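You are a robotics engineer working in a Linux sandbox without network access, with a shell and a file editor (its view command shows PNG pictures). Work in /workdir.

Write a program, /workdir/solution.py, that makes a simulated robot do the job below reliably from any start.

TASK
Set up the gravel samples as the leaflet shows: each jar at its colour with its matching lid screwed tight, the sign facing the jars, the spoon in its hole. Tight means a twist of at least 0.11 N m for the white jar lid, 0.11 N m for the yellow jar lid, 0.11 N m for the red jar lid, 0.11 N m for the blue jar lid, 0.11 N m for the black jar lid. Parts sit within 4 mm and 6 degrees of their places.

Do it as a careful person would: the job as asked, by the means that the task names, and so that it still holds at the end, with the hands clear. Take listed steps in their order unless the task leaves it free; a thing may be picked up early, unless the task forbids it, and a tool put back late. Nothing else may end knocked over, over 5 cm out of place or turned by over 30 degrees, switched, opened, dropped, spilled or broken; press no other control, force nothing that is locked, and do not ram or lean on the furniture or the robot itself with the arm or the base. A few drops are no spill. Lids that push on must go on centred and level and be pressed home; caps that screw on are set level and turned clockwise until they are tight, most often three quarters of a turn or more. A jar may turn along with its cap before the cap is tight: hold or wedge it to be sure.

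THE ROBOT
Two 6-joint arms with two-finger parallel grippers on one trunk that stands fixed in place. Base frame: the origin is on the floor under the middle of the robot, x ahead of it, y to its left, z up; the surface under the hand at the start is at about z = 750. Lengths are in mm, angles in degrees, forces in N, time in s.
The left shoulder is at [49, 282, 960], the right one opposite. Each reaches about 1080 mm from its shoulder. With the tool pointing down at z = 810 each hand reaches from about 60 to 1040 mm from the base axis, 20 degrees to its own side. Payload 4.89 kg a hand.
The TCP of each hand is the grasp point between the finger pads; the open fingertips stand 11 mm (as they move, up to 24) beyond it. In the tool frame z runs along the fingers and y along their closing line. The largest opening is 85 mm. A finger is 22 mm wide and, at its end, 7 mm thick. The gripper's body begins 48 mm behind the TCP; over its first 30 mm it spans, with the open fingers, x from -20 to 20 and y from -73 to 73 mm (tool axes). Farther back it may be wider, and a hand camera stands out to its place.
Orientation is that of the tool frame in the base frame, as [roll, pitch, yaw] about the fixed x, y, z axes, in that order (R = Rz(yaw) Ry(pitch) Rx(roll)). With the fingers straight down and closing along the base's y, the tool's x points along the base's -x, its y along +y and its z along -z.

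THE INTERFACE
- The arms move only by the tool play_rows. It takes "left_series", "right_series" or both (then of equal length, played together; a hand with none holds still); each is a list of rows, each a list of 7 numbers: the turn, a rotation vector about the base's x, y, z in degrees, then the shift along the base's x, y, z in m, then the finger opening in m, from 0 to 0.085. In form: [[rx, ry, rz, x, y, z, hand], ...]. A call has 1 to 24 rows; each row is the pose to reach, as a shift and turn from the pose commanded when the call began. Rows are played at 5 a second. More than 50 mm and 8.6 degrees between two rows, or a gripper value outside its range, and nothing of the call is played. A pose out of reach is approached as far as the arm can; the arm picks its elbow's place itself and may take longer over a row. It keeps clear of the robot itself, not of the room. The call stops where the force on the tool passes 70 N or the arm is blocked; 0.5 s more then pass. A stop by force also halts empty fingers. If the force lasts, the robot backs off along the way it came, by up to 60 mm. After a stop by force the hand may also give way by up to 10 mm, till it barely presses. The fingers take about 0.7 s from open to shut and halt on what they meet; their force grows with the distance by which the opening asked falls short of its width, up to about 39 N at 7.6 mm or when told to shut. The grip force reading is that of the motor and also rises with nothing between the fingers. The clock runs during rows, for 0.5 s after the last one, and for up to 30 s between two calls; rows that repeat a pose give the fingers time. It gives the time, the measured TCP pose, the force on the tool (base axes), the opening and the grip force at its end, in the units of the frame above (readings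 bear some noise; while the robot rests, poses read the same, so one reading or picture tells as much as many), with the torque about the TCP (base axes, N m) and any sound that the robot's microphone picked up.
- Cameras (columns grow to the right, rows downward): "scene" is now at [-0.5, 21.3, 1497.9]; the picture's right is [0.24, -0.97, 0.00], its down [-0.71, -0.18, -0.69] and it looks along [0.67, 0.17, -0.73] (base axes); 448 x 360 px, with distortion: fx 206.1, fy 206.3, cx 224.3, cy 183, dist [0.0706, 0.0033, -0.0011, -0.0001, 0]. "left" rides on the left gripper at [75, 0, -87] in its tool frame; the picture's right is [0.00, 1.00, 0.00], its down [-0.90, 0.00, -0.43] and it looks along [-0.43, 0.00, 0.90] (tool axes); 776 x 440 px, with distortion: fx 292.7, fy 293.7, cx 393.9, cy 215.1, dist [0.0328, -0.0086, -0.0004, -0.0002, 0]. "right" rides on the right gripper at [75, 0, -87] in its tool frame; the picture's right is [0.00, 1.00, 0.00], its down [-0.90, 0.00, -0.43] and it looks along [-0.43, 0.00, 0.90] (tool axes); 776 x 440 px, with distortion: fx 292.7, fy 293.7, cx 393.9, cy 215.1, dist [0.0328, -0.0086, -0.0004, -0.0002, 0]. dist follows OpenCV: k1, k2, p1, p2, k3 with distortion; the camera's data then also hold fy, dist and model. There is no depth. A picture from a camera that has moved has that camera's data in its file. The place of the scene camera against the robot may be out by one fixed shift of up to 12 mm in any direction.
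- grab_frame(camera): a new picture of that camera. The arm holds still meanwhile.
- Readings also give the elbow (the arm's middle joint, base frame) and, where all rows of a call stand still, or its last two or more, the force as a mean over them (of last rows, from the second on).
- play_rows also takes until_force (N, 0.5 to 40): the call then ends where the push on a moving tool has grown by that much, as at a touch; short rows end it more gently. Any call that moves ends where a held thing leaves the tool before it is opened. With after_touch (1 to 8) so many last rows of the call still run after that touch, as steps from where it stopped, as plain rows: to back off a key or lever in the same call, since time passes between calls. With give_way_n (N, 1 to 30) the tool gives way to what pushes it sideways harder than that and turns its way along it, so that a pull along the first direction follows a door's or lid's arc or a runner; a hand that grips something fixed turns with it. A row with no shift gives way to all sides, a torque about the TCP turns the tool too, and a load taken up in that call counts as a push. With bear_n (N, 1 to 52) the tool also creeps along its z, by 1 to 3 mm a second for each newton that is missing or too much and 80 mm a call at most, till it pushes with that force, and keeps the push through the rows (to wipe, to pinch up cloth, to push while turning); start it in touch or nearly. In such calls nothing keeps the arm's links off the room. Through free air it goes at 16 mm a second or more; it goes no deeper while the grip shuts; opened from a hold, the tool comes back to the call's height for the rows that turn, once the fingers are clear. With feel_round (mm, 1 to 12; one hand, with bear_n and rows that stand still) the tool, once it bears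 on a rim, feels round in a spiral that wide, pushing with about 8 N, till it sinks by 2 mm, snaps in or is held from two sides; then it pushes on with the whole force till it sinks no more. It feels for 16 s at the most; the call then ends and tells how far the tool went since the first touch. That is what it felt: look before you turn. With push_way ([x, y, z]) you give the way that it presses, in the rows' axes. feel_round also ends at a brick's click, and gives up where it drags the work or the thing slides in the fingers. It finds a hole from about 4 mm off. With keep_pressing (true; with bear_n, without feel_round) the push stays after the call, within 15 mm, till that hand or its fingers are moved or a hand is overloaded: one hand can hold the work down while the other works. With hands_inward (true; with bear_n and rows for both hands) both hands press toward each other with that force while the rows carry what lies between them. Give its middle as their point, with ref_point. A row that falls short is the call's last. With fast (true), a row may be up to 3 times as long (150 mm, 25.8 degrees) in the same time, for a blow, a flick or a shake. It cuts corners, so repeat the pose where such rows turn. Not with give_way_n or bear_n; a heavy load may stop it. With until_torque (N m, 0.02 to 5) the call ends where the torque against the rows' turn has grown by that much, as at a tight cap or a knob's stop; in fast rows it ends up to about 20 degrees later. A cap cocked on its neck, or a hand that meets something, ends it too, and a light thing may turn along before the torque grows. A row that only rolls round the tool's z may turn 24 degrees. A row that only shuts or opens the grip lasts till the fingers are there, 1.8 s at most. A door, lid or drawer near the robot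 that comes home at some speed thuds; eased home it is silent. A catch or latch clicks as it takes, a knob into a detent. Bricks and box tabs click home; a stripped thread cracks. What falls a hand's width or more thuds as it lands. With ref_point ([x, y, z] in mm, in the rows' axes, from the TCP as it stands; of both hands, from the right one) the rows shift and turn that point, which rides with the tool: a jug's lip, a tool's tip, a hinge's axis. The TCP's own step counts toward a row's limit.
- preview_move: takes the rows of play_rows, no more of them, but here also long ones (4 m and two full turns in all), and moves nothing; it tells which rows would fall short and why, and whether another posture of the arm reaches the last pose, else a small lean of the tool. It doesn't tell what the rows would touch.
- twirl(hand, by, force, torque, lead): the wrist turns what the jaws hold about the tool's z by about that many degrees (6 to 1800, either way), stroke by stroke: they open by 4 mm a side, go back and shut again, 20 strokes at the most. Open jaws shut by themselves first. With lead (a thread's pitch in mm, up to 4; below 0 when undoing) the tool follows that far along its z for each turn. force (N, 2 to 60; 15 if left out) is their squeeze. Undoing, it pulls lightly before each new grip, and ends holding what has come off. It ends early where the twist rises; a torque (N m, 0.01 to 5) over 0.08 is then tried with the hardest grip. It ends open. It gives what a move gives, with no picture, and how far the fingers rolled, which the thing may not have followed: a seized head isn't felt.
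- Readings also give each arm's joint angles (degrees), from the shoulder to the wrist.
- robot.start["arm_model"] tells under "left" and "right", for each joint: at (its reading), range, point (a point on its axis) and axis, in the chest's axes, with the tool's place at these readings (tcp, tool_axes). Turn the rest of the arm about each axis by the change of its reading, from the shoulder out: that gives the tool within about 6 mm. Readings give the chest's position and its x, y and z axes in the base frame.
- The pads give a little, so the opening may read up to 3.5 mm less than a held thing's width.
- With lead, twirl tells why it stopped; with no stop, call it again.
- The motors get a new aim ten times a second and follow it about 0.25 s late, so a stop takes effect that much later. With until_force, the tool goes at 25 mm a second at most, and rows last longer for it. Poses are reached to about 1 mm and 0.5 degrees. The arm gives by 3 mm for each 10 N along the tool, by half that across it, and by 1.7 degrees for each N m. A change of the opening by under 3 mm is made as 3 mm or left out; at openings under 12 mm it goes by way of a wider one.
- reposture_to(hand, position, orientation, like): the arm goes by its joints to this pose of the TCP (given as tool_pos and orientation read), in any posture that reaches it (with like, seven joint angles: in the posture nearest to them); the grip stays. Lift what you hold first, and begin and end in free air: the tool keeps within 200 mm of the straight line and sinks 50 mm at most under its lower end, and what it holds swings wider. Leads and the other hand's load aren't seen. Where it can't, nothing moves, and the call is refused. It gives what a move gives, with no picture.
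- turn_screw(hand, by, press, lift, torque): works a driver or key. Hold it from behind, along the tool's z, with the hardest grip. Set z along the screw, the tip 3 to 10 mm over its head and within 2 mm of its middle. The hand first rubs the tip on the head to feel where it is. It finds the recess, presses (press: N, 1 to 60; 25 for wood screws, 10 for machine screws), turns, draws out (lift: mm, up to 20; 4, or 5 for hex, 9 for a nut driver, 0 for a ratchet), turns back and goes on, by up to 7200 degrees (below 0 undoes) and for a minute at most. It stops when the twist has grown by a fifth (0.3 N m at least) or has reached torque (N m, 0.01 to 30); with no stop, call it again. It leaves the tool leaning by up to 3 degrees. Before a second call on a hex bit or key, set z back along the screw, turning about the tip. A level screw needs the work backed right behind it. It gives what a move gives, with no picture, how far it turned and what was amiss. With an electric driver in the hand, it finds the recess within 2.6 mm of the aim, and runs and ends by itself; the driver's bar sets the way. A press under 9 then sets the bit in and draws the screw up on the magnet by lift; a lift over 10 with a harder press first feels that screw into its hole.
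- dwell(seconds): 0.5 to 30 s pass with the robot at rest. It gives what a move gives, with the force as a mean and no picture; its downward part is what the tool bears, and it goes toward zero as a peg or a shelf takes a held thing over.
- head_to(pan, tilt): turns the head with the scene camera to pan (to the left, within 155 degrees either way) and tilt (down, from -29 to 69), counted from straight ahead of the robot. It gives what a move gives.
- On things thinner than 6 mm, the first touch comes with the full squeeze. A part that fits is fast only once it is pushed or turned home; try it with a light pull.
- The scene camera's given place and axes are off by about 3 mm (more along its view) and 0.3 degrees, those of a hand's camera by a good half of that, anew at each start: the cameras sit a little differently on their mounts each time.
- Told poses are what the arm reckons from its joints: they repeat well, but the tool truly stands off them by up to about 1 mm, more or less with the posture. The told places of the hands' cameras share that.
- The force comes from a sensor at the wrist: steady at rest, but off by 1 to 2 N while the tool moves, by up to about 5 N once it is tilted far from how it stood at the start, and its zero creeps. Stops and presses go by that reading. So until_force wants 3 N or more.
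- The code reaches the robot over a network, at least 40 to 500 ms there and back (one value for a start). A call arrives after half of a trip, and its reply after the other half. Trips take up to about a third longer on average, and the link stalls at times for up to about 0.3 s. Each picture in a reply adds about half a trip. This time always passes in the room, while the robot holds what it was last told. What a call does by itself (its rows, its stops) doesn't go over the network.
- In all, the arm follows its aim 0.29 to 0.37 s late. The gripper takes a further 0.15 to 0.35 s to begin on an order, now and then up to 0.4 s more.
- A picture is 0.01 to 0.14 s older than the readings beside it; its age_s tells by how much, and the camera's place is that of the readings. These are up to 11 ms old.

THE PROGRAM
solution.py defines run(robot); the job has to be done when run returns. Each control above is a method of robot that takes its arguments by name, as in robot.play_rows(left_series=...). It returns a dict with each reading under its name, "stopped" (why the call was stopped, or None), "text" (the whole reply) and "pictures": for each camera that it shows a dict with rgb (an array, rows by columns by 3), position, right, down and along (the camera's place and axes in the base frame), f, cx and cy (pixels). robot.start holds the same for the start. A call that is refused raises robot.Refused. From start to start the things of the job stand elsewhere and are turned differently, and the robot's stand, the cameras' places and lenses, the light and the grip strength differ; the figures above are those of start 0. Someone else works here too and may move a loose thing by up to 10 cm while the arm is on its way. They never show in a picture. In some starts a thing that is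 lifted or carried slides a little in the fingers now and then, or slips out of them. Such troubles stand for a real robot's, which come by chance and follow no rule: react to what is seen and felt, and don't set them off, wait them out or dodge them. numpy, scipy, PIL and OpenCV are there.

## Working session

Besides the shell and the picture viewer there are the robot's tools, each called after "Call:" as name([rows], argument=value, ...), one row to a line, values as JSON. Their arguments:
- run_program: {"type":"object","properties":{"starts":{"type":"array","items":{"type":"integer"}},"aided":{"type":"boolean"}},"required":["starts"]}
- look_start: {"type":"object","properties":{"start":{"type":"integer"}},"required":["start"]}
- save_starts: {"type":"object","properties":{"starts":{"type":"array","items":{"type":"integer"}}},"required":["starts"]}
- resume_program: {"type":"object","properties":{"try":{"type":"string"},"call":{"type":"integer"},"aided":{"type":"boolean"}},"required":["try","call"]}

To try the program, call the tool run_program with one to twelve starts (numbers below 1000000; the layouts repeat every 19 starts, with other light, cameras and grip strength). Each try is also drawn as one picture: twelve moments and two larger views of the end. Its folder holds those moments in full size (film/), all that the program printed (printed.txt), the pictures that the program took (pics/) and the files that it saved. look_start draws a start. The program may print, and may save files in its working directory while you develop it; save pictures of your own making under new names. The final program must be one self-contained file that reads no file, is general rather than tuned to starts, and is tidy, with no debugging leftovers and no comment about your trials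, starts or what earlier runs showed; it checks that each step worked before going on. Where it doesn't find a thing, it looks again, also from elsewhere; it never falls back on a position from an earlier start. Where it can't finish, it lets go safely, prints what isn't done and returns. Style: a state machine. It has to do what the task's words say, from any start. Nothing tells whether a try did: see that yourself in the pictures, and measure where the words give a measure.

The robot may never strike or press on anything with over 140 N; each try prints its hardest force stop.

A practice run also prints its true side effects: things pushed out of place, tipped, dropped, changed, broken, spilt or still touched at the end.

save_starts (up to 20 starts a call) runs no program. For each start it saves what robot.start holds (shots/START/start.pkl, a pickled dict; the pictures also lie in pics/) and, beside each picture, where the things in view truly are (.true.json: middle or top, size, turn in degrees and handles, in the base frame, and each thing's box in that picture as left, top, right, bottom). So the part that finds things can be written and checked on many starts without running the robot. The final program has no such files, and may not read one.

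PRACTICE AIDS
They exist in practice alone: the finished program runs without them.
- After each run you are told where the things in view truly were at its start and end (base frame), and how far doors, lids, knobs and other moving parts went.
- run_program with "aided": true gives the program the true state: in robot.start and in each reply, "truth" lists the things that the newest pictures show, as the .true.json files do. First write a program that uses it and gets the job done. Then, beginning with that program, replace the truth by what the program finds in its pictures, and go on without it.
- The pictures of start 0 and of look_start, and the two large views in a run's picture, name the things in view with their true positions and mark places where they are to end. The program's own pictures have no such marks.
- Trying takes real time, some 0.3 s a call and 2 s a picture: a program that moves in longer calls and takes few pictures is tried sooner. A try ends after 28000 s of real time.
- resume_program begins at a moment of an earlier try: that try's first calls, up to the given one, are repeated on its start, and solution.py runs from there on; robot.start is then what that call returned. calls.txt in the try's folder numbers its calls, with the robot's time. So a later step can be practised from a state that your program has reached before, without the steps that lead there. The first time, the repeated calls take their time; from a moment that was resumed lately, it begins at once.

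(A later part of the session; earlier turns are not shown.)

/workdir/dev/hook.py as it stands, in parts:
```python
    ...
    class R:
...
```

```bash
cd /workdir; grep -n "^==\|^!!" runs/029_start57/log.txt | grep -n "white lid\|!!" | head -40 | cut -c1-120; n=$(grep -n "== choose white jar" runs/029_start57/log.txt | head -1 | cut -d: -f1); sed -n "$n,$((n+75))p" runs/029_start57/log.txt | sed 's/  */ /g' | cut -c1-260
```

```text
46:250:== locate white lid call 132 t261.9
47:254:== grasp white lid call 134 t264.8
48:261:== carry white lid call 139 t271.7
49:263:== align white lid call 140 t276.6
50:271:== insert white lid call 142 t276.6
51:276:== release white lid call 146 t288.4
52:279:== screw white lid call 148 t291.7
53:282:!!  Trouble it isn't on its jar
54:283:== recover white lid call 150 t297.3
55:286:== check white lid call 152 t301.3
56:297:== hunt white lid call 158 t312.4
57:309:== locate white lid call 162 t317.9
58:313:== grasp white lid call 164 t324.3
59:320:== carry white lid call 169 t333.6
60:323:== align white lid call 171 t339.8
61:332:== insert white lid call 174 t342.1
62:367:!!  Trouble it doesn't go in
63:368:== recover white lid call 208 t396.6
64:370:== carry white lid call 209 t398.6
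65:372:== align white lid call 210 t400.6
66:381:== insert white lid call 213 t402.7
67:425:!!  Trouble it doesn't go in
68:426:== recover white lid call 256 t468.5
69:428:== carry white lid call 257 t470.6
70:430:== align white lid call 258 t472.5
71:439:== insert white lid call 261 t474.6
72:487:!!  Trouble it doesn't go in
73:488:== recover white lid call 308 t547.1
74:490:== carry white lid call 309 t549.2
75:492:== align white lid call 310 t551.1
76:501:== insert white lid call 313 t553.2
77:548:!!  Trouble it doesn't go in
78:549:== recover white lid call 359 t624.4
79:551:== carry white lid call 360 t626.5
80:553:== align white lid call 361 t628.4
81:562:== insert white lid call 364 t630.5
82:608:!!  Trouble it doesn't go in
83:609:== recover white lid call 409 t700.3
84:611:== carry white lid call 410 t702.4
85:613:== align white lid call 411 t704.3
== choose white jar call 131 t258.0
 132 t261.9 l 14r [ -32.6 -29. 74.7 -180. 28.2 112.1 85. ] > [ 473.9 207.3 1009.4] [-179.8 40.5 171.2] F [ 1. -0.5 0.1] M [0.14, 0.07, -0.03] w 84.8 0.0 
== locate white lid call 132 t261.9
 133 t264.8 r 11r [ -22.7 33.1 -8.4 93.1 -232.2 -195. 58. ] > [ 604.7 -170.5 813.9] [ 179.8 -0.1 -150.1] F [ 0.2 -0.1 0.4] M [0.05, 0.02, 0.02] w 58.0 0.0 
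 134 look right
 FIT white lid 37 met 0.84 [ 604. -169.3 760.8] d [-0.4 -0.8 0. ] [ 0. 0. -0.] err [ 2. 0.7 -0.2] tilt 0
== grasp white lid call 134 t264.8
 135 t266.2 r 2r [-0.1 -0.2 0.1 -0.7 1.2 -0.4 58. ] > [ 604.4 -168.6 813.3] [-179.5 0.2 -150.1] F [ 0.4 -0.3 0.1] M [0.08, 0.05, 0.0] w 58.5 0.0 
 136 t268.3 r 7r [ 0.3 0.4 0.1 -0.4 -0.7 -34.8 58. ] {'until_force': 5} > [ 604.2 -169.4 778.8] [ 179.8 -0.1 -149.6] F [-0.5 0. 0.2] M [0.07, -0.07, 0.01] w 58.5 0.1 
 137 look right
 FIT white lid 1 met 0.86 [ 603.8 -169. 760.8] d [-0.3 -0.1 0. ] [0. 0. 0.] err [ 1.8 1. -0.2] tilt 0
 138 t270.2 r 3r [ 0. 0. 0. 0. 0. 0. 30.] > [ 604.1 -169.4 778.8] [ 179.8 0. -149.6] F [-0.4 -0.1 0.7] M [0.07, -0.07, 0.02] w 40.8 27.0 
 139 t271.7 r 4r [ 0. 0. 0. 0. 0. 25. 30.] > [ 603.9 -169.4 803.9] [ 179.8 0. -149.6] F [-0.4 0. -0.5] M [0.04, -0.06, -0.01] w 40.8 27.1 
== carry white lid call 139 t271.7
 140 t276.6 r 21r [ -0. -0.2 102.3 53.7 346.7 66.9 30. ] > [656.8 177.7 870.6] [179.9 -0.2 -47.3] F [-0.4 -0.5 -0.4] M [0.12, -0.08, 0.0] w 40.8 27.3 
== align white lid call 140 t276.6
 141 look right
 142 look left
 STAND met 0.93 [665.1 83.3 -87.4] err [ 0.1 2.3 -0.4]
 STAND met 0.40 [664.6 82.1 -87.4] err [-0.4 1.1 -0.4]
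 FIT white lid 1 met 0.58 [658.6 176.9 852. ] d [ 1.7 0.8 -0.5] [-0. -0. -0.] err [ 0.6 0.9 -1. ] tilt 0
 FIT white lid 34 met 0.63 [659.3 176.6 852.8] d [2.9 1.1 0.3] [ 0. -4. 0.] err [ 1.3 0.6 -0.2] tilt 0
 FIT white jar 1 met 0.42 [654.7 179. 793. ] d [-0. -0. -0.] [ 0. -0. -0.] err [ 0.7 3. -0. ] tilt 0
== insert white lid call 142 t276.6
 143 t283.3 r 3r [ 0.2 0.1 -0.1 -3.8 2. -4.3 30. ] {'until_force': 5} > [653.6 179.6 866.2] [-179.8 0.2 -47.8] F [ 0.1 -0.2 0.6] M [0.06, 0.0, 0.02] w 40.8 27.1 
 144 t284.6 r 2r [ 0. 0. 0. -0.5 0. 0. 30. ] > [653.6 179.5 866.3] [-179.8 0.2 -47.8] F [ 0.3 -0.3 0.5] M [0.09, 0.02, 0.02] w 40.8 27.2 
 145 t285.6 r 2r [ 0. 0. 0. -0.5 0.1 0. 30. ] > [652.6 179.6 866.2] [-179.8 0.2 -47.8] F [ 0.5 -0.5 0.2] M [0.11, 0.05, 0.0] w 40.8 27.5 
 146 t288.4 r 12r [ 0. 0. 0. 0. 0. -23.5 30. ] {'until_force': 4} > [652.9 179.6 850.5] [-179.8 0.2 -47.8] F [ 0.2 -0.2 0.2] M [0.06, 0.03, 0.02] w 40.8 27.1 stopped in row 11 (right hand): TOUCH; the commanded pose now lies on the row's line, as far along as 
== release white lid call 146 t288.4
 147 t290.1 r 3r [ 0. 0. 0. 0. 0. 0. 53.6] > [652.9 179.6 850.7] [-179.8 0.2 -47.8] F [ 0.3 -0.4 0.4] M [0.09, 0.06, 0.01] w 54.1 0.0 
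 148 t291.7 r 4r [ 0. 0. 0. 0. 0. 28. 53.6] > [652.7 179.4 878.9] [-179.8 0.2 -47.8] F [-0.1 -0.3 -0.6] M [0.1, -0.01, 0.0] w 54.1 0.1 
== screw white lid call 148 t291.7
 149 t294.6 r 11r [-0.3 -0.1 58.9 2. -0.4 -9.4 0. ] > [654.8 178.8 869.7] [179.7 0. 11.3] F [ 0.2 -0.1 0.3] M [0.06, 0.04, 0.02] w 0.0 16.1 
 150 t297.3 r 10r [ 0. 0. 0. 0. 0. -19.2 0. ] {'until_force': 4} > [654.9 179.1 851.3] [179.7 0. 11.3] F [-0.3 -0.5 2.9] M [0.08, -0.04, -0.01] w 0.0 15.8 
!! Trouble it isn't on its jar
== recover white lid call 150 t297.3
 151 t299.4 l 7r [ 3.3 40.4 8.5 66. 212.8 -6.4 85. ] > [ 540.2 420.4 1003.4] [-179.9 -0.3 179.9] F [-0.5 -0.3 -0.7] M [0.03, -0.09, 0.02] w 84.8 0.0 
 152 t301.3 r 6r [ 0. 0. 0. 0. 0. 66.7 0. ] > [654.6 178.9 917.1] [179.7 0. 11.3] F [ 0.3 0.1 -1. ] M [0.03, 0.08, 0.0] w 0.0 16.1 
== check white lid call 152 t301.3
 153 t303.4 l 7r [ -3.2 -40.2 -8.9 -68.6 -211.1 5.5 85. ] > [ 471.8 209.3 1007.7] [179.9 40.3 170.7] F [ 0.4 -0.4 0. ] M [0.11, 0.01, -0.01] w 84.8 0.1 
 154 look left
 STAND met 0.92 [665.4 83.3 -87.4] err [ 0.4 2.3 -0.4]
 FIT white lid 2 met 0.25 [655.1 179. 822.5] d [-0.1 0. -1.7] [ 0. -0. -0.] err [-79.9 128. 65.5] tilt 180
 155 t305.8 l 7r [ 3.2 40.2 8.9 68.1 210.8 -4.7 85. ] > [ 539.5 419.6 1003.3] [-180. -0.1 179.8] F [-0.5 -0.5 -0.6] M [0.06, -0.08, 0.02] w 84.8 0.1 
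 156 t311.0 r 22r [ 42.4 13.6 -160.6 -76.8 -3.5 78.6 85. ] > [578.5 175.4 995.8] [-179.9 30.6 -154.9] F [-2.8 -1.8 1.2] M [0.2, -0.28, 0.04] w 85.2 0.1 
 157 t312.4 r 4r [ 1. -4.1 -22.6 -10.5 -0.5 10.7 85. ] > [ 567. 175. 1006.4] [-179.9 35.2 -177.4] F [-1.9 -2.3 0.3] M [0.31, -0.17, 0.17] w 85.2 0.1 
 158 look right
 STAND met 0.91 [667.4 82. -87.3] err [ 2.4 1. -0.3]
 FIT white lid 2 met 0.25 [656.8 177.8 824.1] d [-0.1 0. -0.1] [-0. -0. 0.] err [-78.2 126.8 67.1] tilt 180
== hunt white lid call 158 t312.4
 159 t315.0 r 8r [ 4.9 19.9 -32.2 32.1 -302.2 -5.3 85. ] > [ 599.1 -127. 1001.3] [-180. 14.9 150.1] F [-0.1 -0.1 -0.5] M [0.05, 0.01, 0.0] w 85.2 0.0 
 160 look right
 161 t317.9 r 10r [ -1.4 15.8 69.5 59.8 -54.4 13.4 85. ] > [ 659.2 -181.7 1014.1] [-179.9 -0.1 -139.9] F [-0.4 -0.2 0.1] M [0.04, -0.06, 0.01] w 85.2 0.1 
 162 look right
 FIT white lid 37 met 0.59 [737.5 51.9 756.7] d [-1.7 0.3 -0. ] [0. 0. 0.] err [ 2.5 0.9 -0.3] tilt 180
 FIT yellow lid 37 met 0.85 [ 604.5 -237.9 760.7] d [ 0.6 -0.2 -0. ] [0. 0. 0.] err [ 2.5 0.1 -0.3] tilt 0
 FIT red lid 37 met 0.86 [ 672.3 -204.6 760.8] d [-0.2 0.1 0. ] [ 0. 0. -0.] err [ 2.3 0.4 -0.2] tilt 0
 FIT blue lid 37 met 0.86 [ 672.3 -129.8 760.8] d [-0. 0.1 0. ] [-0. 0. 0.] err [ 2.3 0.2 -0.2] tilt 0
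 FIT black lid 37 met 0.80 [ 604.2 -101.7 760.8] d [ 1.8 -0.5 0. ] [ 0. 0. -0.] err [ 2.2 0.3 -0.2] tilt 0
 FIT sign 37 met 0.87 [ 753.8 -149.3 816.4] d [2.3 5.3 0. ] [ 3.4 -0.3 0.1] err [2.8 0.7 0.4] tilt 3
 FIT spoon 37 met 0.83 [ 747.3 -251.4 805.5] d [ 1.6 3.3 -0. ] [0.7 0. 0. ] err [ 2.3 0.6 -0.5] tilt 0
== locate white lid call 162 t317.9
 163 t324.3 r 11r [ 0.1 -0. -30. 78. 231.9 -204.6 58. ] > [737.2 50.2 809.6] [ 180. -0.2 -170. ] F [ 0.4 -0.1 0.5] M [0.05, 0.06, 0.04] w 58.5 0.0 
 164 look right
 FIT white lid 37 met 0.57 [736.6 52.2 756.8] d [-0. -0.6 0. ] [ 0. -0. -0.] err [ 1.6 1.2 -0.2] tilt 180
== grasp white lid call 164 t324.3
 165 t327.9 r 2r [ 0. -0.2 0.1 -0.6 2. -0.1 58. ] > [736.8 52.3 809.9] [ 180. 0.3 -170. ] F [ 0.4 0. -0.2] M [0.01, 0.06, 0.0] w 58.5 0.1 
 166 t330.2 r 8r [ -0.1 0.3 0.1 -0.2 -0.1 -35.4 58. ] {'until_force': 5} > [736.7 52.4 774.4] [-180. -0.2 -170. ] F [0.1 0.2 0.1] M [0.02, 0.01, 0.01] w 58.5 0.0 
 167 look right
 FIT white lid 1 met 0.54 [736.5 52.1 756.8] d [ 0.1 -0.1 0. ] [ 0. 0. -0.] err [ 1.5 1.1 -0.2] tilt 180
 168 t332.1 r 3r [ 0. 0. 0. 0. 0. 0. 30.] > [736.7 52.4 774.5] [-180. -0.2 -170. ] F [0. 0.3 0.4] M [0.03, 0.0, 0.0] w 40.5 25.5 
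 169 t333.6 r 4r [ 0. 0. 0. 0. 0. 25. 30.] > [736.6 52.4 799.6] [-180. -0.2 -170. ] F [ 0.3 -0.2 -0.5] M [0.08, 0.06, -0.01] w 40.5 25.4 
== carry white lid call 169 t333.6
 170 t338.7 r 22r [ 0.2 -0.1 122.7 -80.2 125. 95.9 30. ] > [656.2 177.2 895.3] [-180. 0. -47.2] F [ 0.3 -0.5 -0.3] M [0.12, 0.04, 0.01] w 40.5 25.6 
 171 t339.8 r 2r [ 0. 0. 0. 0. 0. -25. 30.] > [655.9 176.7 869.9] [-180. 0. -47.3] F [0. 0.1 0.3] M [0.02, 0.0, 0.01] w 40.5 25.6 
== align white lid call 171 t339.8
```

View /workdir/runs/029_start57/film.png

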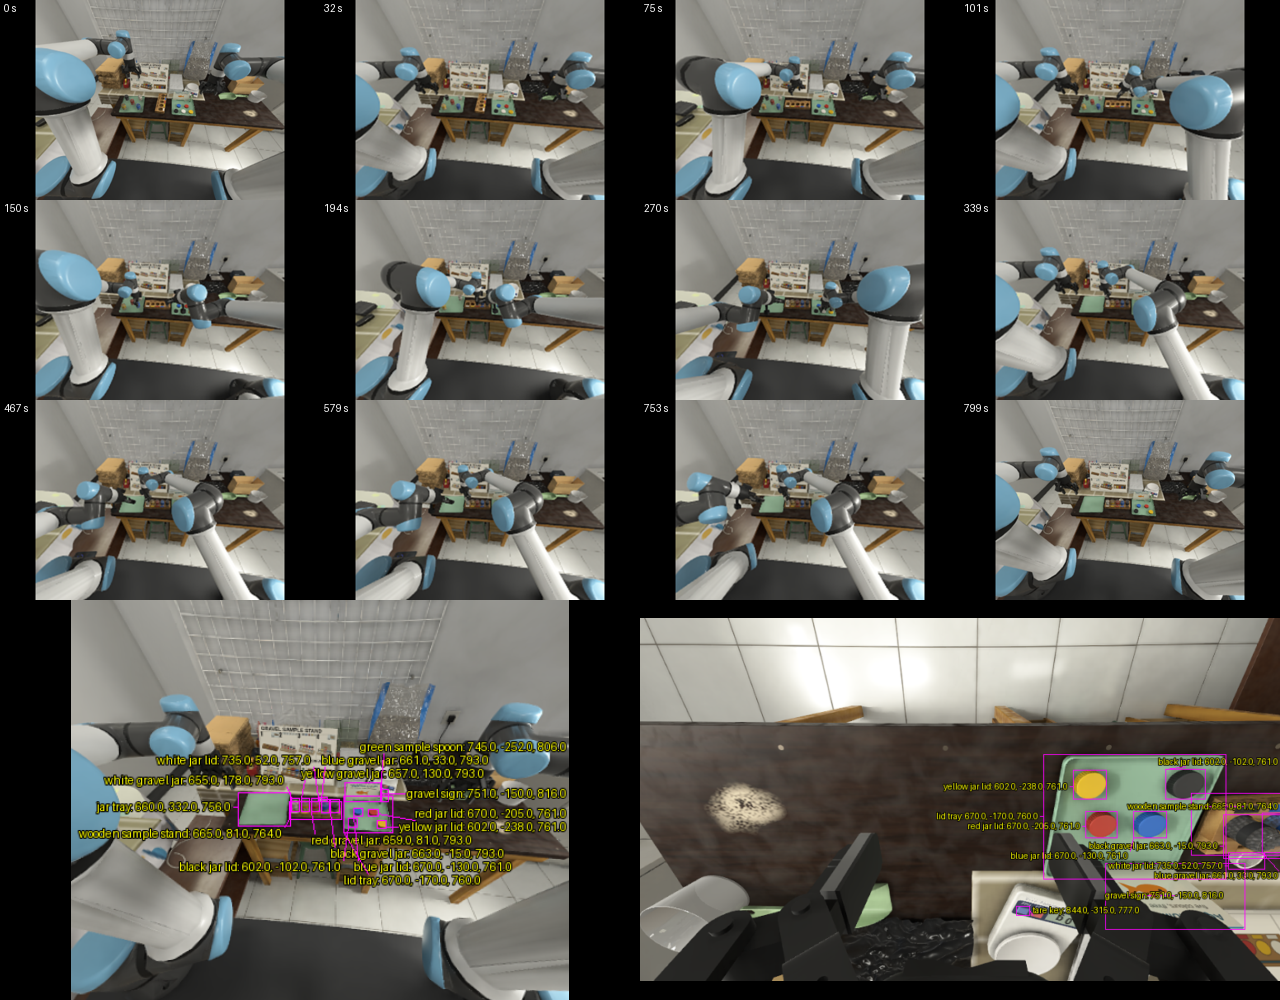

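```bash
cd /workdir; sed -n 143,152p runs/029_start57/calls.txt | cut -c1-200; cat > solution.py <<'E'
import numpy as np
def run(robot):
    def show(tag):
        for c in ('left','right'):
            r=robot.grab_frame(camera=c)
        r=robot.grab_frame(camera='left')
        print(tag,[(t['name'],t['centre'],t.get('yaw'),t.get('tilt')) for t in r['truth'] if 'white' in t['name']])
    show('held')
    robot.play_rows(right_series=[[0,0,0,0,0,0,.0536]]*3); show('open')
    robot.play_rows(right_series=[[0,0,0,0,0,z,.0536] for z in (.014,.014,.028,.028)]); show('risen')
E
for r in runs/02[89]_start*; do grep -A12 "== insert .* lid" $r/log.txt | grep -B1 "== release" | grep TOUCH | sed 's/.*> \[ *[-0-9.]* *[-0-9.]* *\([0-9.]*\) *\].* F \[\([^]]*\)\].*/\1/' | tr '\n' ' '; echo $r; done
```

```text
143 283.3 s play_rows
144 284.6 s play_rows
145 285.6 s play_rows
146 288.4 s play_rows
147 290.1 s play_rows
148 291.7 s play_rows
149 294.6 s play_rows
150 297.3 s play_rows
151 299.4 s play_rows
152 301.3 s play_rows
847.6 847.2 846.7 846.9 846.8 runs/028_start38
847.4 847.1 846.7 847.6 847.3 runs/028_start39
847.3 846.9 846.8 846.6 847.3 runs/028_start40
847.3 847.5 846.9 847.5 846.7 runs/028_start41
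847.2 847. 846.9 847.9 847.2 runs/028_start42
847.2 847.4 846.5 846.9 847.5 runs/028_start43
847.4 846.6 847. 847.2 847.7 runs/028_start44
846.9 846.9 847.4 846.7 847.6 runs/028_start45
847.2 846.8 847.2 847. 847.4 runs/028_start46
847.5 847.6 847.1 847.3 846.9 runs/028_start47
849.6 847. 847.8 847.3 846.8 runs/028_start48
847.3 847. 847. 847.5 847.2 runs/028_start49
847.1 846.8 846.8 846.9 846.5 runs/029_start50
847.5 847.2 850.1 847.6 runs/029_start51
846.9 847.4 846.5 847.1 846.9 runs/029_start52
846.7 847.5 847. 846.5 847.1 runs/029_start53
846.6 846.7 847.4 847.7 847. runs/029_start54
847.2 846.7 847.5 846.6 847.2 runs/029_start55
847.5 847.3 847.3 847.2 847.4 runs/029_start56
850.5 runs/029_start57
847. 846.3 842.6 847.7 847.3 runs/029_start58
846.9 845.8 846.9 847.3 847.1 runs/029_start59
847. 848. 846.8 846.6 847.4 runs/029_start60
847.1 845.2 846.7 846.7 847. runs/029_start61
```

Call:
resume_program(try="029_start57", call=146, aided=true)

```text
start 57: the program ran to its end; ended at 293 s after 11 calls; force stops 0; side effects: none; picture: runs/030_start57/film.png
truly, at the start (base frame, mm): wooden sample stand middle [695.0, 45.0, 764.0], turned -4.0 degrees; white gravel jar middle [728.0, 270.0, 789.0], turned -85.0 degrees; yellow gravel jar middle [592.0, 394.0, 789.0], turned -85.0 degrees; red gravel jar middle [660.0, 332.0, 789.0], turned -85.0 degrees; blue gravel jar middle [605.0, 258.0, 789.0], turned -85.0 degrees; black gravel jar middle [715.0, 406.0, 789.0], turned -85.0 degrees; gravel sign middle [751.0, -150.0, 816.0], turned -90.0 degrees; green sample spoon middle [745.0, -252.0, 806.0], turned -90.0 degrees; white jar lid middle [602.0, -170.0, 761.0], turned -90.0 degrees; yellow jar lid middle [602.0, -238.0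, 761.0], turned -90.0 degrees; red jar lid middle [670.0, -205.0, 761.0], turned -90.0 degrees; blue jar lid middle [670.0, -130.0, 761.0], turned -90.0 degrees; black jar lid middle [602.0, -102.0, 761.0], turned -90.0 degrees; jar tray middle [660.0, 332.0, 756.0], turned -85.0 degrees; lid tray middle [670.0, -170.0, 760.0], turned -90.0 degrees; gravel sample leaflet middle [960.0, 205.0, 883.0], turned -90.0 degrees
truly, at the end (base frame, mm): wooden sample stand middle [665.0, 81.0, 764.0], turned -87.0 degrees; white gravel jar middle [654.0, 177.0, 793.0], turned -88.0 degrees; yellow gravel jar middle [657.0, 130.0, 793.0], turned -88.0 degrees; red gravel jar middle [659.0, 81.0, 793.0], turned -88.0 degrees; blue gravel jar middle [661.0, 33.0, 793.0], turned -87.0 degrees; black gravel jar middle [663.0, -15.0, 793.0], turned -87.0 degrees; gravel sign middle [751.0, -150.0, 816.0], turned -90.0 degrees; green sample spoon middle [745.0, -252.0, 806.0], turned -90.0 degrees; white jar lid middle [842.0, 215.0, 771.0], turned 178.0 degrees; yellow jar lid middle [602.0, -238.0, 761.0], turned -90.0 degrees; red jar lid middle [670.0, -205.0, 761.0], turned -90.0 degrees; blue jar lid middle [670.0, -130.0, 761.0], turned -90.0 degrees; black jar lid middle [602.0, -102.0, 761.0], turned -90.0 degrees; jar tray middle [660.0, 332.0, 756.0], turned -85.0 degrees; gravel sample leaflet middle [960.0, 205.0, 883.0], turned -90.0 degrees; lid tray middle [670.0, -170.0, 760.0], turned -90.0 degrees
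truly, parts that move: tare key slides from 0 (shut) to 2 (open) mm: -0 at the start, -0 to -0 on the way, -0 at the end; on/off key slides from 0 (shut) to 2 (open) mm: -0 at the start, -0 to -0 on the way, -0 at the end
held [('white gravel jar', [654.0, 176.0, 793.0], -88.0, 0), ('white jar lid', [654.0, 178.0, 833.0], 12.0, 2)]
open [('white gravel jar', [654.0, 177.0, 793.0], -88.0, 0), ('white jar lid', [842.0, 215.0, 771.0], 178.0, 90)]
risen [('white gravel jar', [654.0, 177.0, 793.0], -88.0, 0), ('white jar lid', [842.0, 215.0, 771.0], 178.0, 90)]
```

```bash
cd /workdir; ls runs/030_start57/pics | tr '\n' ' '; python3 - <<'E'
import cv2,glob,numpy as np
fs=sorted(glob.glob('runs/030_start57/pics/*.png'))
L=[f for f in fs if 'left' in f]; R=[f for f in fs if 'right' in f]
print(L,R)
def g(f): return cv2.imread(f)[::-1,::-1]
cv2.imwrite('pics/a.png',np.vstack([np.hstack([g(L[-6]),g(R[-3])]),np.hstack([g(L[-4]),g(R[-2])])]))
E
for r in 028_start48 029_start51; do grep -B12 -A10 "\(849.6\|850.1\) *\].*TOUCH" runs/$r/log.txt | sed 's/  */ /g' | cut -c1-200 | head -24; echo; done
```

```text
179_left.json 179_left.png 180_right.json 180_right.png 181_left.json 181_left.png 183_left.json 183_left.png 184_right.json 184_right.png 185_left.json 185_left.png 187_left.json 187_left.png 188_right.json 188_right.png 189_left.json 189_left.png ['runs/030_start57/pics/179_left.png', 'runs/030_start57/pics/181_left.png', 'runs/030_start57/pics/183_left.png', 'runs/030_start57/pics/185_left.png', 'runs/030_start57/pics/187_left.png', 'runs/030_start57/pics/189_left.png'] ['runs/030_start57/pics/180_right.png', 'runs/030_start57/pics/184_right.png', 'runs/030_start57/pics/188_right.png']
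== carry white lid call 142 t314.4
 143 t319.4 r 21r [ 0.3 -0.3 103.4 -33.1 351.8 66.7 30. ] > [712. 136.6 870. ] [-179.7 0. -49.7] F [0.3 0.7 0.3] M [-0.1, 0.03, 0.01] w 40.8 31.5 
== align white lid call 143 t319.4
 144 look right
 145 look left
 STAND met 1.00 [714.4 40.6 -90. ] err [-3.6 0.6 -0. ]
 STAND met 0.50 [716.2 41.4 -90. ] err [-1.8 1.4 -0. ]
 FIT white lid 1 met 0.72 [712.1 137.6 851.9] d [-0.4 0.7 -0.3] [ 0. -0. 0.] err [ 0.1 1.6 -0.1] tilt 1
 FIT white lid 34 met 0.78 [712. 137.7 851.8] d [-0.5 0.7 -0.4] [ 0. -0. 0.] err [ 0. 1.7 -0.2] tilt 1
 FIT white jar 1 met 0.67 [711.2 137.1 793. ] d [ 0.3 0.9 -0. ] [ 0. -0. 0.] err [ 0.2 1.1 -0. ] tilt 0
== insert white lid call 145 t319.4
 146 t326.9 r 2r [-0.2 0.2 -0.3 -0.9 -0.4 -4.2 30. ] {'until_force': 5} > [711.3 136.5 866.2] [179.9 0.3 -50.2] F [-0.1 0.5 0.3] M [-0.07, -0.04, 0.0] w 40.8 32.1 
 147 t329.8 r 12r [ 0. 0. 0. 0. 0. -23.5 30. ] {'until_force': 4} > [711.4 136.4 849.6] [179.9 0.3 -50.1] F [-0.2 0.4 -0.9] M [-0.07, -0.05, 0.0] w 40.8 32.0 stopped in row 11 (right hand): TOUCH; the
== release white lid call 147 t329.8
 148 t331.7 r 3r [ 0. 0. 0. 0. 0. 0. 53.6] > [711.5 136.4 849.9] [179.9 0.3 -50.1] F [-0.3 0.5 0.3] M [-0.07, -0.06, -0.01] w 54.1 0.1 
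 149 t333.3 r 4r [ 0. 0. 0. 0. 0. 28. 53.6] > [711.1 136.2 877.9] [179.9 0.3 -50.1] F [-0.2 0. 0. ] M [-0.01, -0.04, -0.01] w 54.1 0.0 
== screw white lid call 149 t333.3
 150 t336.4 r 11r [-0. -0.3 56.7 0.1 0.9 -8.4 0. ] > [711.4 136.8 870.1] [-180. 0. 6.3] F [0.1 0.9 0.7] M [-0.12, 0.02, 0.01] w 0.0 26.7 
 151 t338.8 r 10r [ 0. 0. 0. 0. 0. -19.6 0. ] {'until_force': 4} > [711.8 137.1 860.2] [-180. 0. 6.3] F [-0.5 0. 1.4] M [-0.03, -0.05, 0.01] w 0.0 23.0 stopped in row 8 (right hand): TOUCH; the comman
 152 t343.0 r 17r [ -0. -0. -255. 0. 0. 0. 0.] {'bear_n': 18, 'until_torque': 0.135} > [711.9 137.1 857.8] [179.6 -0.2 111.7] F [-3.3 -1.4 18.3] M [-0.18, 0.01, 0.03] w 0.0 23.7 
 153 t344.3 r 2r [ 0. 0. 0. 0. 0. 18.1 0. ] > [711.7 137.2 865.8] [179.8 -0.2 111.6] F [-0.4 0.2 -0.6] M [-0.03, -0.06, 0.0] w 0.0 27.2 
 154 t349.5 r 22r [ -0.1 -0.3 175.3 -0.3 -0. 2.5 0. ] > [711.5 136.8 868.1] [-180. -0.1 -73. ] F [0. 0.7 0.6] M [-0.11, -0.01, 0.01] w 0.0 26.5 
 155 t352.6 r 11r [ 0.1 0. 79.7 -0.2 -0. 1.2 0. ] > [711.3 136.8 869.7] [-179.9 0. 6.6] F [-0.1 0. 0.2] M [-0.01, -0.02, 0.0] w 0.0 26.8 

 144 look right
 145 look left
 STAND met 1.00 [720.4 117.1 -90.3] err [ 0.4 0.1 -0.3]
 STAND met 0.88 [719.9 116.2 -90.1] err [-0.1 -0.8 -0.1]
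 FIT white lid 1 met 0.98 [714.3 211.1 853. ] d [ 0.4 -0.7 0.4] [ 0. 0. -0.] err [-0.7 -0.9 -0. ] tilt 0
 FIT white jar 1 met 0.86 [712.3 212.3 793. ] d [-0. -1.7 0. ] [ 0. -0. 0.] err [-0.7 -0.7 0. ] tilt 0
== insert white lid call 145 t326.5
 146 t329.0 r 2r [-0. -0. -0.4 -2. 1.2 -5.2 30. ] {'until_force': 5} > [713.8 213.6 865.3] [179.9 5. -90.2] F [ 0.4 0.2 -0.2] M [-0.01, 0.06, 0.01] w 40.9 22.2 
 147 t330.4 r 2r [ 0. 0. 0. -0.6 -0.2 0. 30. ] > [712.5 213.5 865.5] [-180. 5. -90.2] F [ 0.1 0. -0.1] M [0.01, 0.0, 0.0] w 40.9 22.6 
 148 t331.7 r 2r [ 0. 0. 0. 0.4 -0.1 0. 30. ] > [712.5 213.4 865.3] [-180. 5. -90.2] F [ 0.5 -0.1 -0.3] M [0.04, 0.07, 0.01] w 40.9 22.7 
 149 t333.0 r 2r [ 0. 0. 0. 0.4 0. 0. 30. ] > [713.5 213.6 865.4] [-180. 5. -90.2] F [-0.2 0.4 -0.3] M [-0.04, -0.03, 0.01] w 40.9 22.6 
 MOVED white gravel jar [713.0, 213.0, 793.0] -> [713.0, 214.0, 796.0] -89.0 -> -89.0 tilt 0
 150 t335.9 r 12r [ 0. 0. 0. 0. 0. -23.5 30. ] {'until_force': 4} > [713.1 213.5 850.1] [179.9 5. -90.2] F [ 0.1 -0.3 -1.8] M [0.04, 0.02, 0.01] w 40.9 23.3 stopped in row 10 (right hand): TOUCH; the 
 MOVED white gravel jar [713.0, 214.0, 796.0] -> [713.0, 213.0, 811.0] -89.0 -> -89.0 tilt 0
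 151 t337.2 r 2r [ 0. 0. 0. 0. 0. 14.7 30. ] > [713.3 213. 865.7] [-180. 5. -90.2] F [-0.1 -0.4 -1.6] M [0.06, -0.02, 0.0] w 40.9 22.5 
 152 t338.6 r 2r [ 0. 0. 0. -0.2 -0.6 0. 30. ] > [713.3 212.9 865.3] [-180. 5. -90.2] F [-0.4 -0.4 -1.5] M [0.07, -0.07, 0.0] w 40.9 22.3 
 153 t340.0 r 2r [ 0. 0. 0. -0.2 -0.6 0. 30. ] > [713.7 212. 865.1] [-180. 5.1 -90.2] F [-0.4 0. -1.5] M [0.04, -0.06, 0.0] w 40.9 21.6 
 154 t341.4 r 2r [ 0. 0. 0. -0.6 0.1 0. 30. ] > [712.8 212. 864.9] [-180. 5. -90.2] F [ 0.5 0. -1.7] M [0.08, 0.0, 0.01] w 40.9 22.4 
 MOVED white gravel jar [713.0, 212.0, 810.0] -> [713.0, 212.0, 793.0] -89.0 -> -89.0 tilt 0
 155 t344.8 r 12r [ 0. 0. 0. 0. 0. -23.5 30. ] {'until_force': 4} > [712.9 212.1 847.4] [-180. 5. -90.2] F [0. 0. 0.8] M [0.0, 0.01, 0.02] w 40.9 22.8 stopped in row 12 (right hand): TOUCH; the comman
== release white lid call 155 t344.8
 156 t346.7 r 3r [ 0. 0. 0. 0. 0. 0. 53.6] > [712.9 212.2 847.3] [-180. 5. -90.2] F [-0.1 -0.1 -0.1] M [0.04, -0.01, 0.0] w 53.6 0.0 
 157 t348.6 r 4r [ 0. 0. 0. 0. 0. 28. 53.6] > [713.1 212.2 875. ] [-180. 5. -90.2] F [ 0.1 0.3 -0.8] M [-0.02, 0.0, 0.0] w 53.6 0.0 
--
```

View /workdir/pics/a.png

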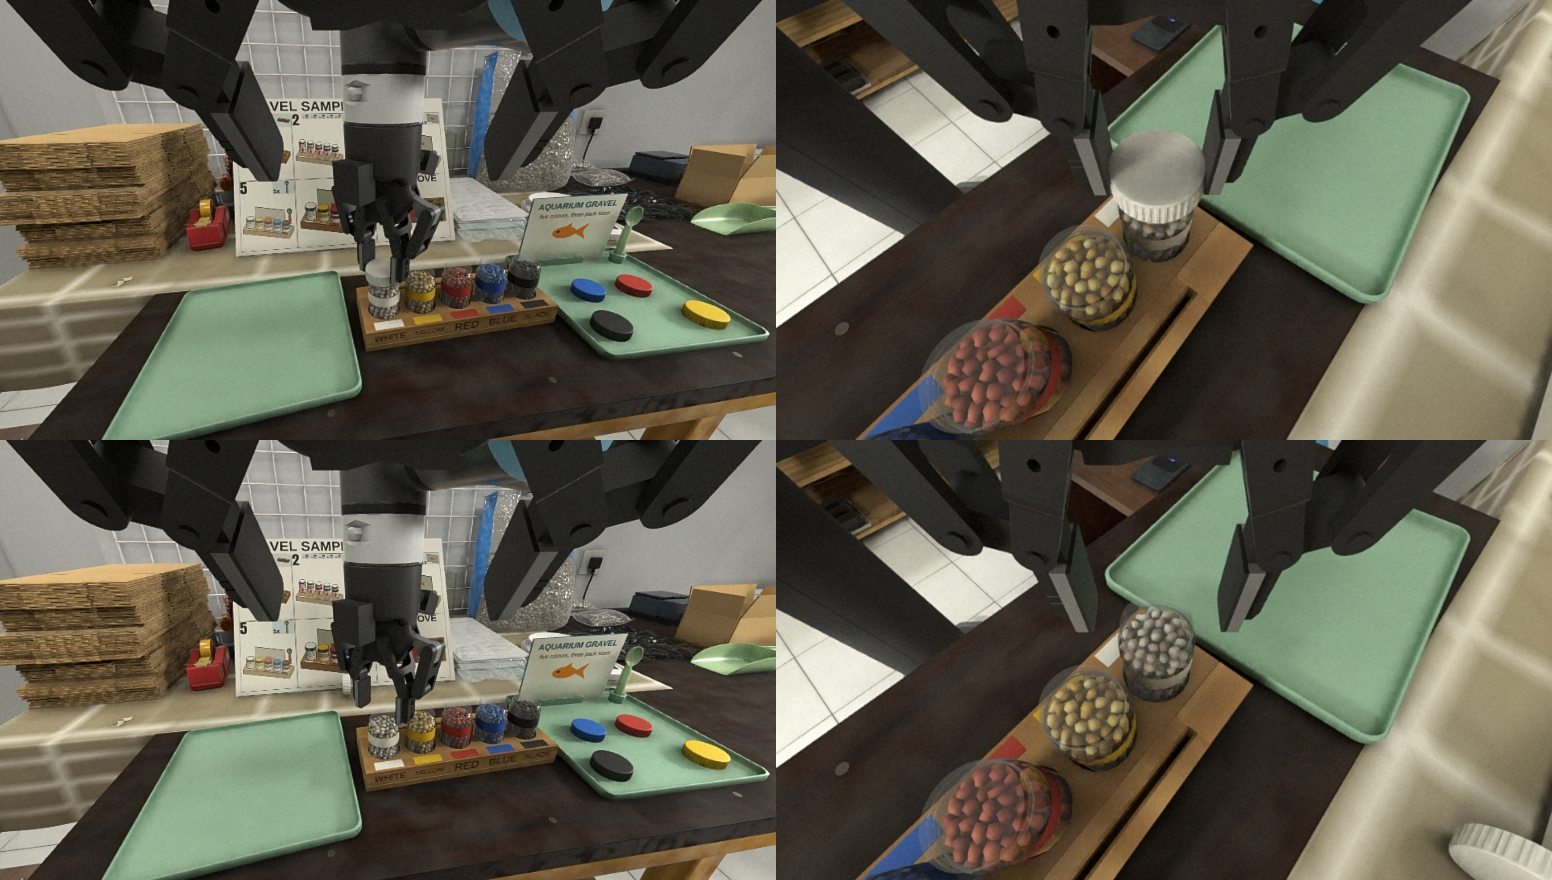

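```bash
cd /workdir; cat > /tmp/exp_head.py <<'E'
import numpy as np
def run(robot):
    def show(tag,q=None):
        r=robot.grab_frame(camera='left')
        print(tag,[(t['centre'],t.get('yaw'),t.get('tilt')) for t in r['truth'] if 'white' in t['name']], *([q['right_tool_pos'],q['right_force'],q['right_moment'],q['right_grip_width'],str(q['stopped'])[:150]] if q else []))
    def P(rows,**k): return robot.play_rows(right_series=[[0,0,a,x/1e3,y/1e3,z/1e3,w/1e3] for a,x,y,z,w in rows],**k)
    show('held')
E
cat /tmp/exp_head.py > solution.py; cat >> solution.py <<'E'
    show('bear6',P([(0,0,0,0,30)]*6,bear_n=6))
    show('bear10',P([(0,0,0,0,30)]*6,bear_n=10))
    show('up',P([(0,0,0,3,30)]*2))
    show('open',P([(0,0,0,0,53.6)]*3))
E
```

```text
(no output)
```

Call:
resume_program(try="029_start57", call=146, aided=true)

```text
start 57: the program ran to its end; ended at 296 s after 9 calls; force stops 0; side effects: none; picture: runs/031_start57/film.png
truly, at the start (base frame, mm): wooden sample stand middle [695.0, 45.0, 764.0], turned -4.0 degrees; white gravel jar middle [728.0, 270.0, 789.0], turned -85.0 degrees; yellow gravel jar middle [592.0, 394.0, 789.0], turned -85.0 degrees; red gravel jar middle [660.0, 332.0, 789.0], turned -85.0 degrees; blue gravel jar middle [605.0, 258.0, 789.0], turned -85.0 degrees; black gravel jar middle [715.0, 406.0, 789.0], turned -85.0 degrees; gravel sign middle [751.0, -150.0, 816.0], turned -90.0 degrees; green sample spoon middle [745.0, -252.0, 806.0], turned -90.0 degrees; white jar lid middle [602.0, -170.0, 761.0], turned -90.0 degrees; yellow jar lid middle [602.0, -238.0, 761.0], turned -90.0 degrees; red jar lid middle [670.0, -205.0, 761.0], turned -90.0 degrees; blue jar lid middle [670.0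, -130.0, 761.0], turned -90.0 degrees; black jar lid middle [602.0, -102.0, 761.0], turned -90.0 degrees; jar tray middle [660.0, 332.0, 756.0], turned -85.0 degrees; lid tray middle [670.0, -170.0, 760.0], turned -90.0 degrees; gravel sample leaflet middle [960.0, 205.0, 883.0], turned -90.0 degrees
truly, at the end (base frame, mm): wooden sample stand middle [665.0, 81.0, 764.0], turned -87.0 degrees; white gravel jar middle [654.0, 177.0, 793.0], turned -87.0 degrees; yellow gravel jar middle [657.0, 130.0, 793.0], turned -88.0 degrees; red gravel jar middle [659.0, 81.0, 793.0], turned -88.0 degrees; blue gravel jar middle [661.0, 33.0, 793.0], turned -87.0 degrees; black gravel jar middle [663.0, -15.0, 793.0], turned -87.0 degrees; gravel sign middle [751.0, -150.0, 816.0], turned -90.0 degrees; green sample spoon middle [745.0, -252.0, 806.0], turned -90.0 degrees; white jar lid middle [654.0, 177.0, 829.0], turned 11.0 degrees; yellow jar lid middle [602.0, -238.0, 761.0], turned -90.0 degrees; red jar lid middle [670.0, -205.0, 761.0], turned -90.0 degrees; blue jar lid middle [670.0, -130.0, 761.0], turned -90.0 degrees; black jar lid middle [602.0, -102.0, 761.0], turned -90.0 degrees; jar tray middle [660.0, 332.0, 756.0], turned -85.0 degrees; gravel sample leaflet middle [960.0, 205.0, 883.0], turned -90.0 degrees; lid tray middle [670.0, -170.0, 760.0], turned -90.0 degrees
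held [([654.0, 176.0, 793.0], -88.0, 0), ([654.0, 178.0, 833.0], 12.0, 2)]
bear6 [([654.0, 177.0, 793.0], -88.0, 0), ([654.0, 178.0, 832.0], 12.0, 5)] [653.1, 179.6, 849.2] [-0.3, -0.8, 4.0] [-0.08, 0.05, 0.0] 40.8 None
bear10 [([654.0, 177.0, 793.0], -87.0, 0), ([654.0, 177.0, 829.0], 11.0, 0)] [653.3, 179.2, 846.8] [-0.8, -0.8, 9.5] [-0.01, 0.07, 0.02] 40.8 None
up [([654.0, 177.0, 793.0], -87.0, 0), ([654.0, 177.0, 829.0], 11.0, 0)] [652.9, 179.1, 846.9] [1.5, 0.0, 4.6] [0.09, -0.06, 0.01] 40.8 None
open [([654.0, 177.0, 793.0], -87.0, 0), ([654.0, 177.0, 829.0], 11.0, 0)] [652.9, 179.1, 847.0] [0.0, -0.2, 0.2] [0.08, -0.01, 0.01] 54.1 None
```

```bash
cd /workdir; cat > /tmp/exp_head.py <<'E'
import numpy as np
def run(robot):
    S={'q':robot.start}
    def truth():
        T={t['name']:t for t in robot.grab_frame(camera='left')['truth']}
        return T['white gravel jar'],T['white jar lid']
    def show(tag):
        j,l=truth(); q=S['q']
        print(tag,'jar',j['centre'],'rel',np.subtract(l['centre'],j['centre']),'tilt',l.get('tilt'),'z',q['right_tool_pos'][2],'F',q['right_force'],q['right_moment'],str(q['stopped'] or '')[:0], [x for x in q['text'].split('\n') if 'felt' in x or 'feel' in x or 'sank' in x][:1])
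    def P(rows,**k): S['q']=robot.play_rows(right_series=[[0,0,float(a),float(x)/1e3,float(y)/1e3,float(z)/1e3,w/1e3] for a,x,y,z,w in rows],**k)
    def goto(p):
        for i in range(3):
            d=np.subtract(p,S['q']['right_tool_pos'])
            if np.linalg.norm(d)>0.5: P([(0,*(d*(0.8 if i else 1)),30)]*2)
    C=np.array([652.8,177.8,866.])
E
cat /tmp/exp_head.py > solution.py; cat >> solution.py <<'E'
    for off in [(0,0),(0,2.5),(0,-2.5),(2.5,0),(-2.5,0),(2.5,2.5),(-2.5,-2.5),(2.5,-2.5),(-2.5,2.5)]:
        goto(C+[*off,0]); show(f'--{off}')
        P([(0,0,0,-2*i,30) for i in range(1,13)],until_force=4); show('touch')
        P([(0,0,0,0,30)]*6,bear_n=12); show('bear12')
        P([(0,0,0,5*i,30) for i in range(1,5)])
E
```

```text
(no output)
```

Call:
resume_program(try="029_start57", call=145, aided=true)

```text
start 57: the program ran to its end; ended at 355 s after 73 calls; force stops 0; side effects: sample lid white is still touched; picture: runs/032_start57/film.png
truly, at the start (base frame, mm): wooden sample stand middle [695.0, 45.0, 764.0], turned -4.0 degrees; white gravel jar middle [728.0, 270.0, 789.0], turned -85.0 degrees; yellow gravel jar middle [592.0, 394.0, 789.0], turned -85.0 degrees; red gravel jar middle [660.0, 332.0, 789.0], turned -85.0 degrees; blue gravel jar middle [605.0, 258.0, 789.0], turned -85.0 degrees; black gravel jar middle [715.0, 406.0, 789.0], turned -85.0 degrees; gravel sign middle [751.0, -150.0, 816.0], turned -90.0 degrees; green sample spoon middle [745.0, -252.0, 806.0], turned -90.0 degrees; white jar lid middle [602.0, -170.0, 761.0], turned -90.0 degrees; yellow jar lid middle [602.0, -238.0, 761.0], turned -90.0 degrees; red jar lid middle [670.0, -205.0, 761.0], turned -90.0 degrees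; blue jar lid middle [670.0, -130.0, 761.0], turned -90.0 degrees; black jar lid middle [602.0, -102.0, 761.0], turned -90.0 degrees; jar tray middle [660.0, 332.0, 756.0], turned -85.0 degrees; lid tray middle [670.0, -170.0, 760.0], turned -90.0 degrees; gravel sample leaflet middle [960.0, 205.0, 883.0], turned -90.0 degrees
truly, at the end (base frame, mm): wooden sample stand middle [665.0, 81.0, 764.0], turned -87.0 degrees; white gravel jar middle [650.0, 178.0, 826.0], turned -88.0 degrees; yellow gravel jar middle [657.0, 130.0, 793.0], turned -88.0 degrees; red gravel jar middle [659.0, 81.0, 793.0], turned -88.0 degrees; blue gravel jar middle [661.0, 33.0, 793.0], turned -87.0 degrees; black gravel jar middle [663.0, -15.0, 793.0], turned -87.0 degrees; gravel sign middle [751.0, -150.0, 816.0], turned -90.0 degrees; green sample spoon middle [745.0, -252.0, 806.0], turned -90.0 degrees; white jar lid middle [651.0, 179.0, 863.0], turned 11.0 degrees; yellow jar lid middle [602.0, -238.0, 761.0], turned -90.0 degrees; red jar lid middle [670.0, -205.0, 761.0], turned -90.0 degrees; blue jar lid middle [670.0, -130.0, 761.0], turned -90.0 degrees; black jar lid middle [602.0, -102.0, 761.0], turned -90.0 degrees; jar tray middle [660.0, 332.0, 756.0], turned -85.0 degrees; gravel sample leaflet middle [960.0, 205.0, 883.0], turned -90.0 degrees; lid tray middle [670.0, -170.0, 760.0], turned -90.0 degrees
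truly, parts that move: tare key slides from 0 (shut) to 2 (open) mm: -0 at the start, -0 to -0 on the way, -0 at the end; on/off key slides from 0 (shut) to 2 (open) mm: -0 at the start, -0 to -0 on the way, -0 at the end
ilt 1 z 847.1 F [0.0, -0.7, 1.1] [-0.01, 0.02, 0.02]  []
bear12 jar [654.0, 178.0, 793.0] rel [ 0.  0. 36.] tilt 0 z 846.8 F [-1.2, -2.3, 11.4] [-0.05, 0.06, 0.03]  []
--(0, -2.5) jar [654.0, 173.0, 813.0] rel [ 0.  1. 36.] tilt 0 z 866.7 F [-0.1, 0.9, 2.1] [-0.08, -0.01, 0.0]  []
touch jar [654.0, 174.0, 813.0] rel [ 0.  0. 36.] tilt 1 z 866.6 F [-0.3, 0.9, 0.7] [0.03, -0.03, -0.01]  []
bear12 jar [654.0, 174.0, 812.0] rel [ 0.  1. 37.] tilt 1 z 865.9 F [-1.4, 2.0, 10.6] [-0.08, 0.07, -0.03]  []
--(2.5, 0) jar [656.0, 175.0, 812.0] rel [ 0.  1. 37.] tilt 2 z 866.0 F [-0.1, -0.5, -0.5] [0.12, 0.02, 0.04]  []
touch jar [656.0, 176.0, 812.0] rel [ 0.  1. 36.] tilt 2 z 865.5 F [-0.4, -0.1, 0.2] [0.13, -0.01, 0.03]  []
bear12 jar [656.0, 176.0, 796.0] rel [ 0.  1. 36.] tilt 1 z 849.4 F [-1.3, 0.2, -0.3] [0.02, 0.01, 0.01]  []
--(-2.5, 0) jar [651.0, 176.0, 813.0] rel [ 0.  0. 36.] tilt 1 z 866.4 F [0.4, 0.1, -0.8] [0.08, 0.08, 0.03]  []
touch jar [651.0, 175.0, 813.0] rel [ 1.  1. 36.] tilt 1 z 866.3 F [0.6, 0.4, 0.0] [0.09, 0.04, 0.01]  []
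bear12 jar [651.0, 175.0, 813.0] rel [ 1.  1. 36.] tilt 1 z 866.0 F [1.4, -0.8, 10.5] [-0.03, 0.15, 0.02]  []
--(2.5, 2.5) jar [656.0, 179.0, 812.0] rel [ 0.  0. 37.] tilt 1 z 866.0 F [0.1, -0.6, -1.1] [0.14, 0.03, 0.04]  []
touch jar [656.0, 178.0, 811.0] rel [ 1.  0. 36.] tilt 1 z 864.6 F [0.0, -0.3, -1.8] [-0.03, -0.04, -0.02]  []
bear12 jar [656.0, 178.0, 793.0] rel [ 0.  0. 36.] tilt 1 z 846.7 F [-2.8, -3.2, 13.2] [-0.06, 0.1, 0.02]  []
--(-2.5, -2.5) jar [651.0, 174.0, 813.0] rel [ 0.  0. 36.] tilt 1 z 866.3 F [0.2, -0.2, -0.9] [0.09, 0.04, 0.02]  []
touch jar [651.0, 174.0, 813.0] rel [ 0.  0. 36.] tilt 1 z 866.2 F [0.1, 0.0, -0.2] [0.05, 0.01, 0.03]  []
bear12 jar [651.0, 174.0, 813.0] rel [ 1.  1. 36.] tilt 1 z 865.8 F [-1.1, 1.2, 10.2] [-0.06, 0.11, -0.01]  []
--(2.5, -2.5) jar [655.0, 172.0, 813.0] rel [ 1.  1. 36.] tilt 1 z 866.3 F [0.0, 0.4, -0.3] [0.0, 0.01, 0.0]  []
touch jar [655.0, 173.0, 813.0] rel [ 1.  0. 36.] tilt 1 z 866.1 F [-0.5, 0.6, 0.8] [-0.02, -0.01, -0.01]  []
bear12 jar [655.0, 173.0, 812.0] rel [ 0.  1. 37.] tilt 2 z 865.6 F [-2.4, 1.2, 10.9] [-0.03, 0.07, -0.04]  []
--(-2.5, 2.5) jar [650.0, 178.0, 813.0] rel [ 1.  1. 36.] tilt 2 z 866.2 F [0.4, -0.1, -0.1] [0.06, 0.05, 0.0]  []
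touch jar [650.0, 178.0, 813.0] rel [ 1.  1. 36.] tilt 2 z 866.1 F [0.7, -0.5, 0.6] [0.06, 0.06, 0.01]  []
bear12 jar [651.0, 178.0, 813.0] rel [ 1.  1. 36.] tilt 2 z 865.7 F [1.6, -1.8, 10.5] [-0.09, 0.17, 0.01]  []
```

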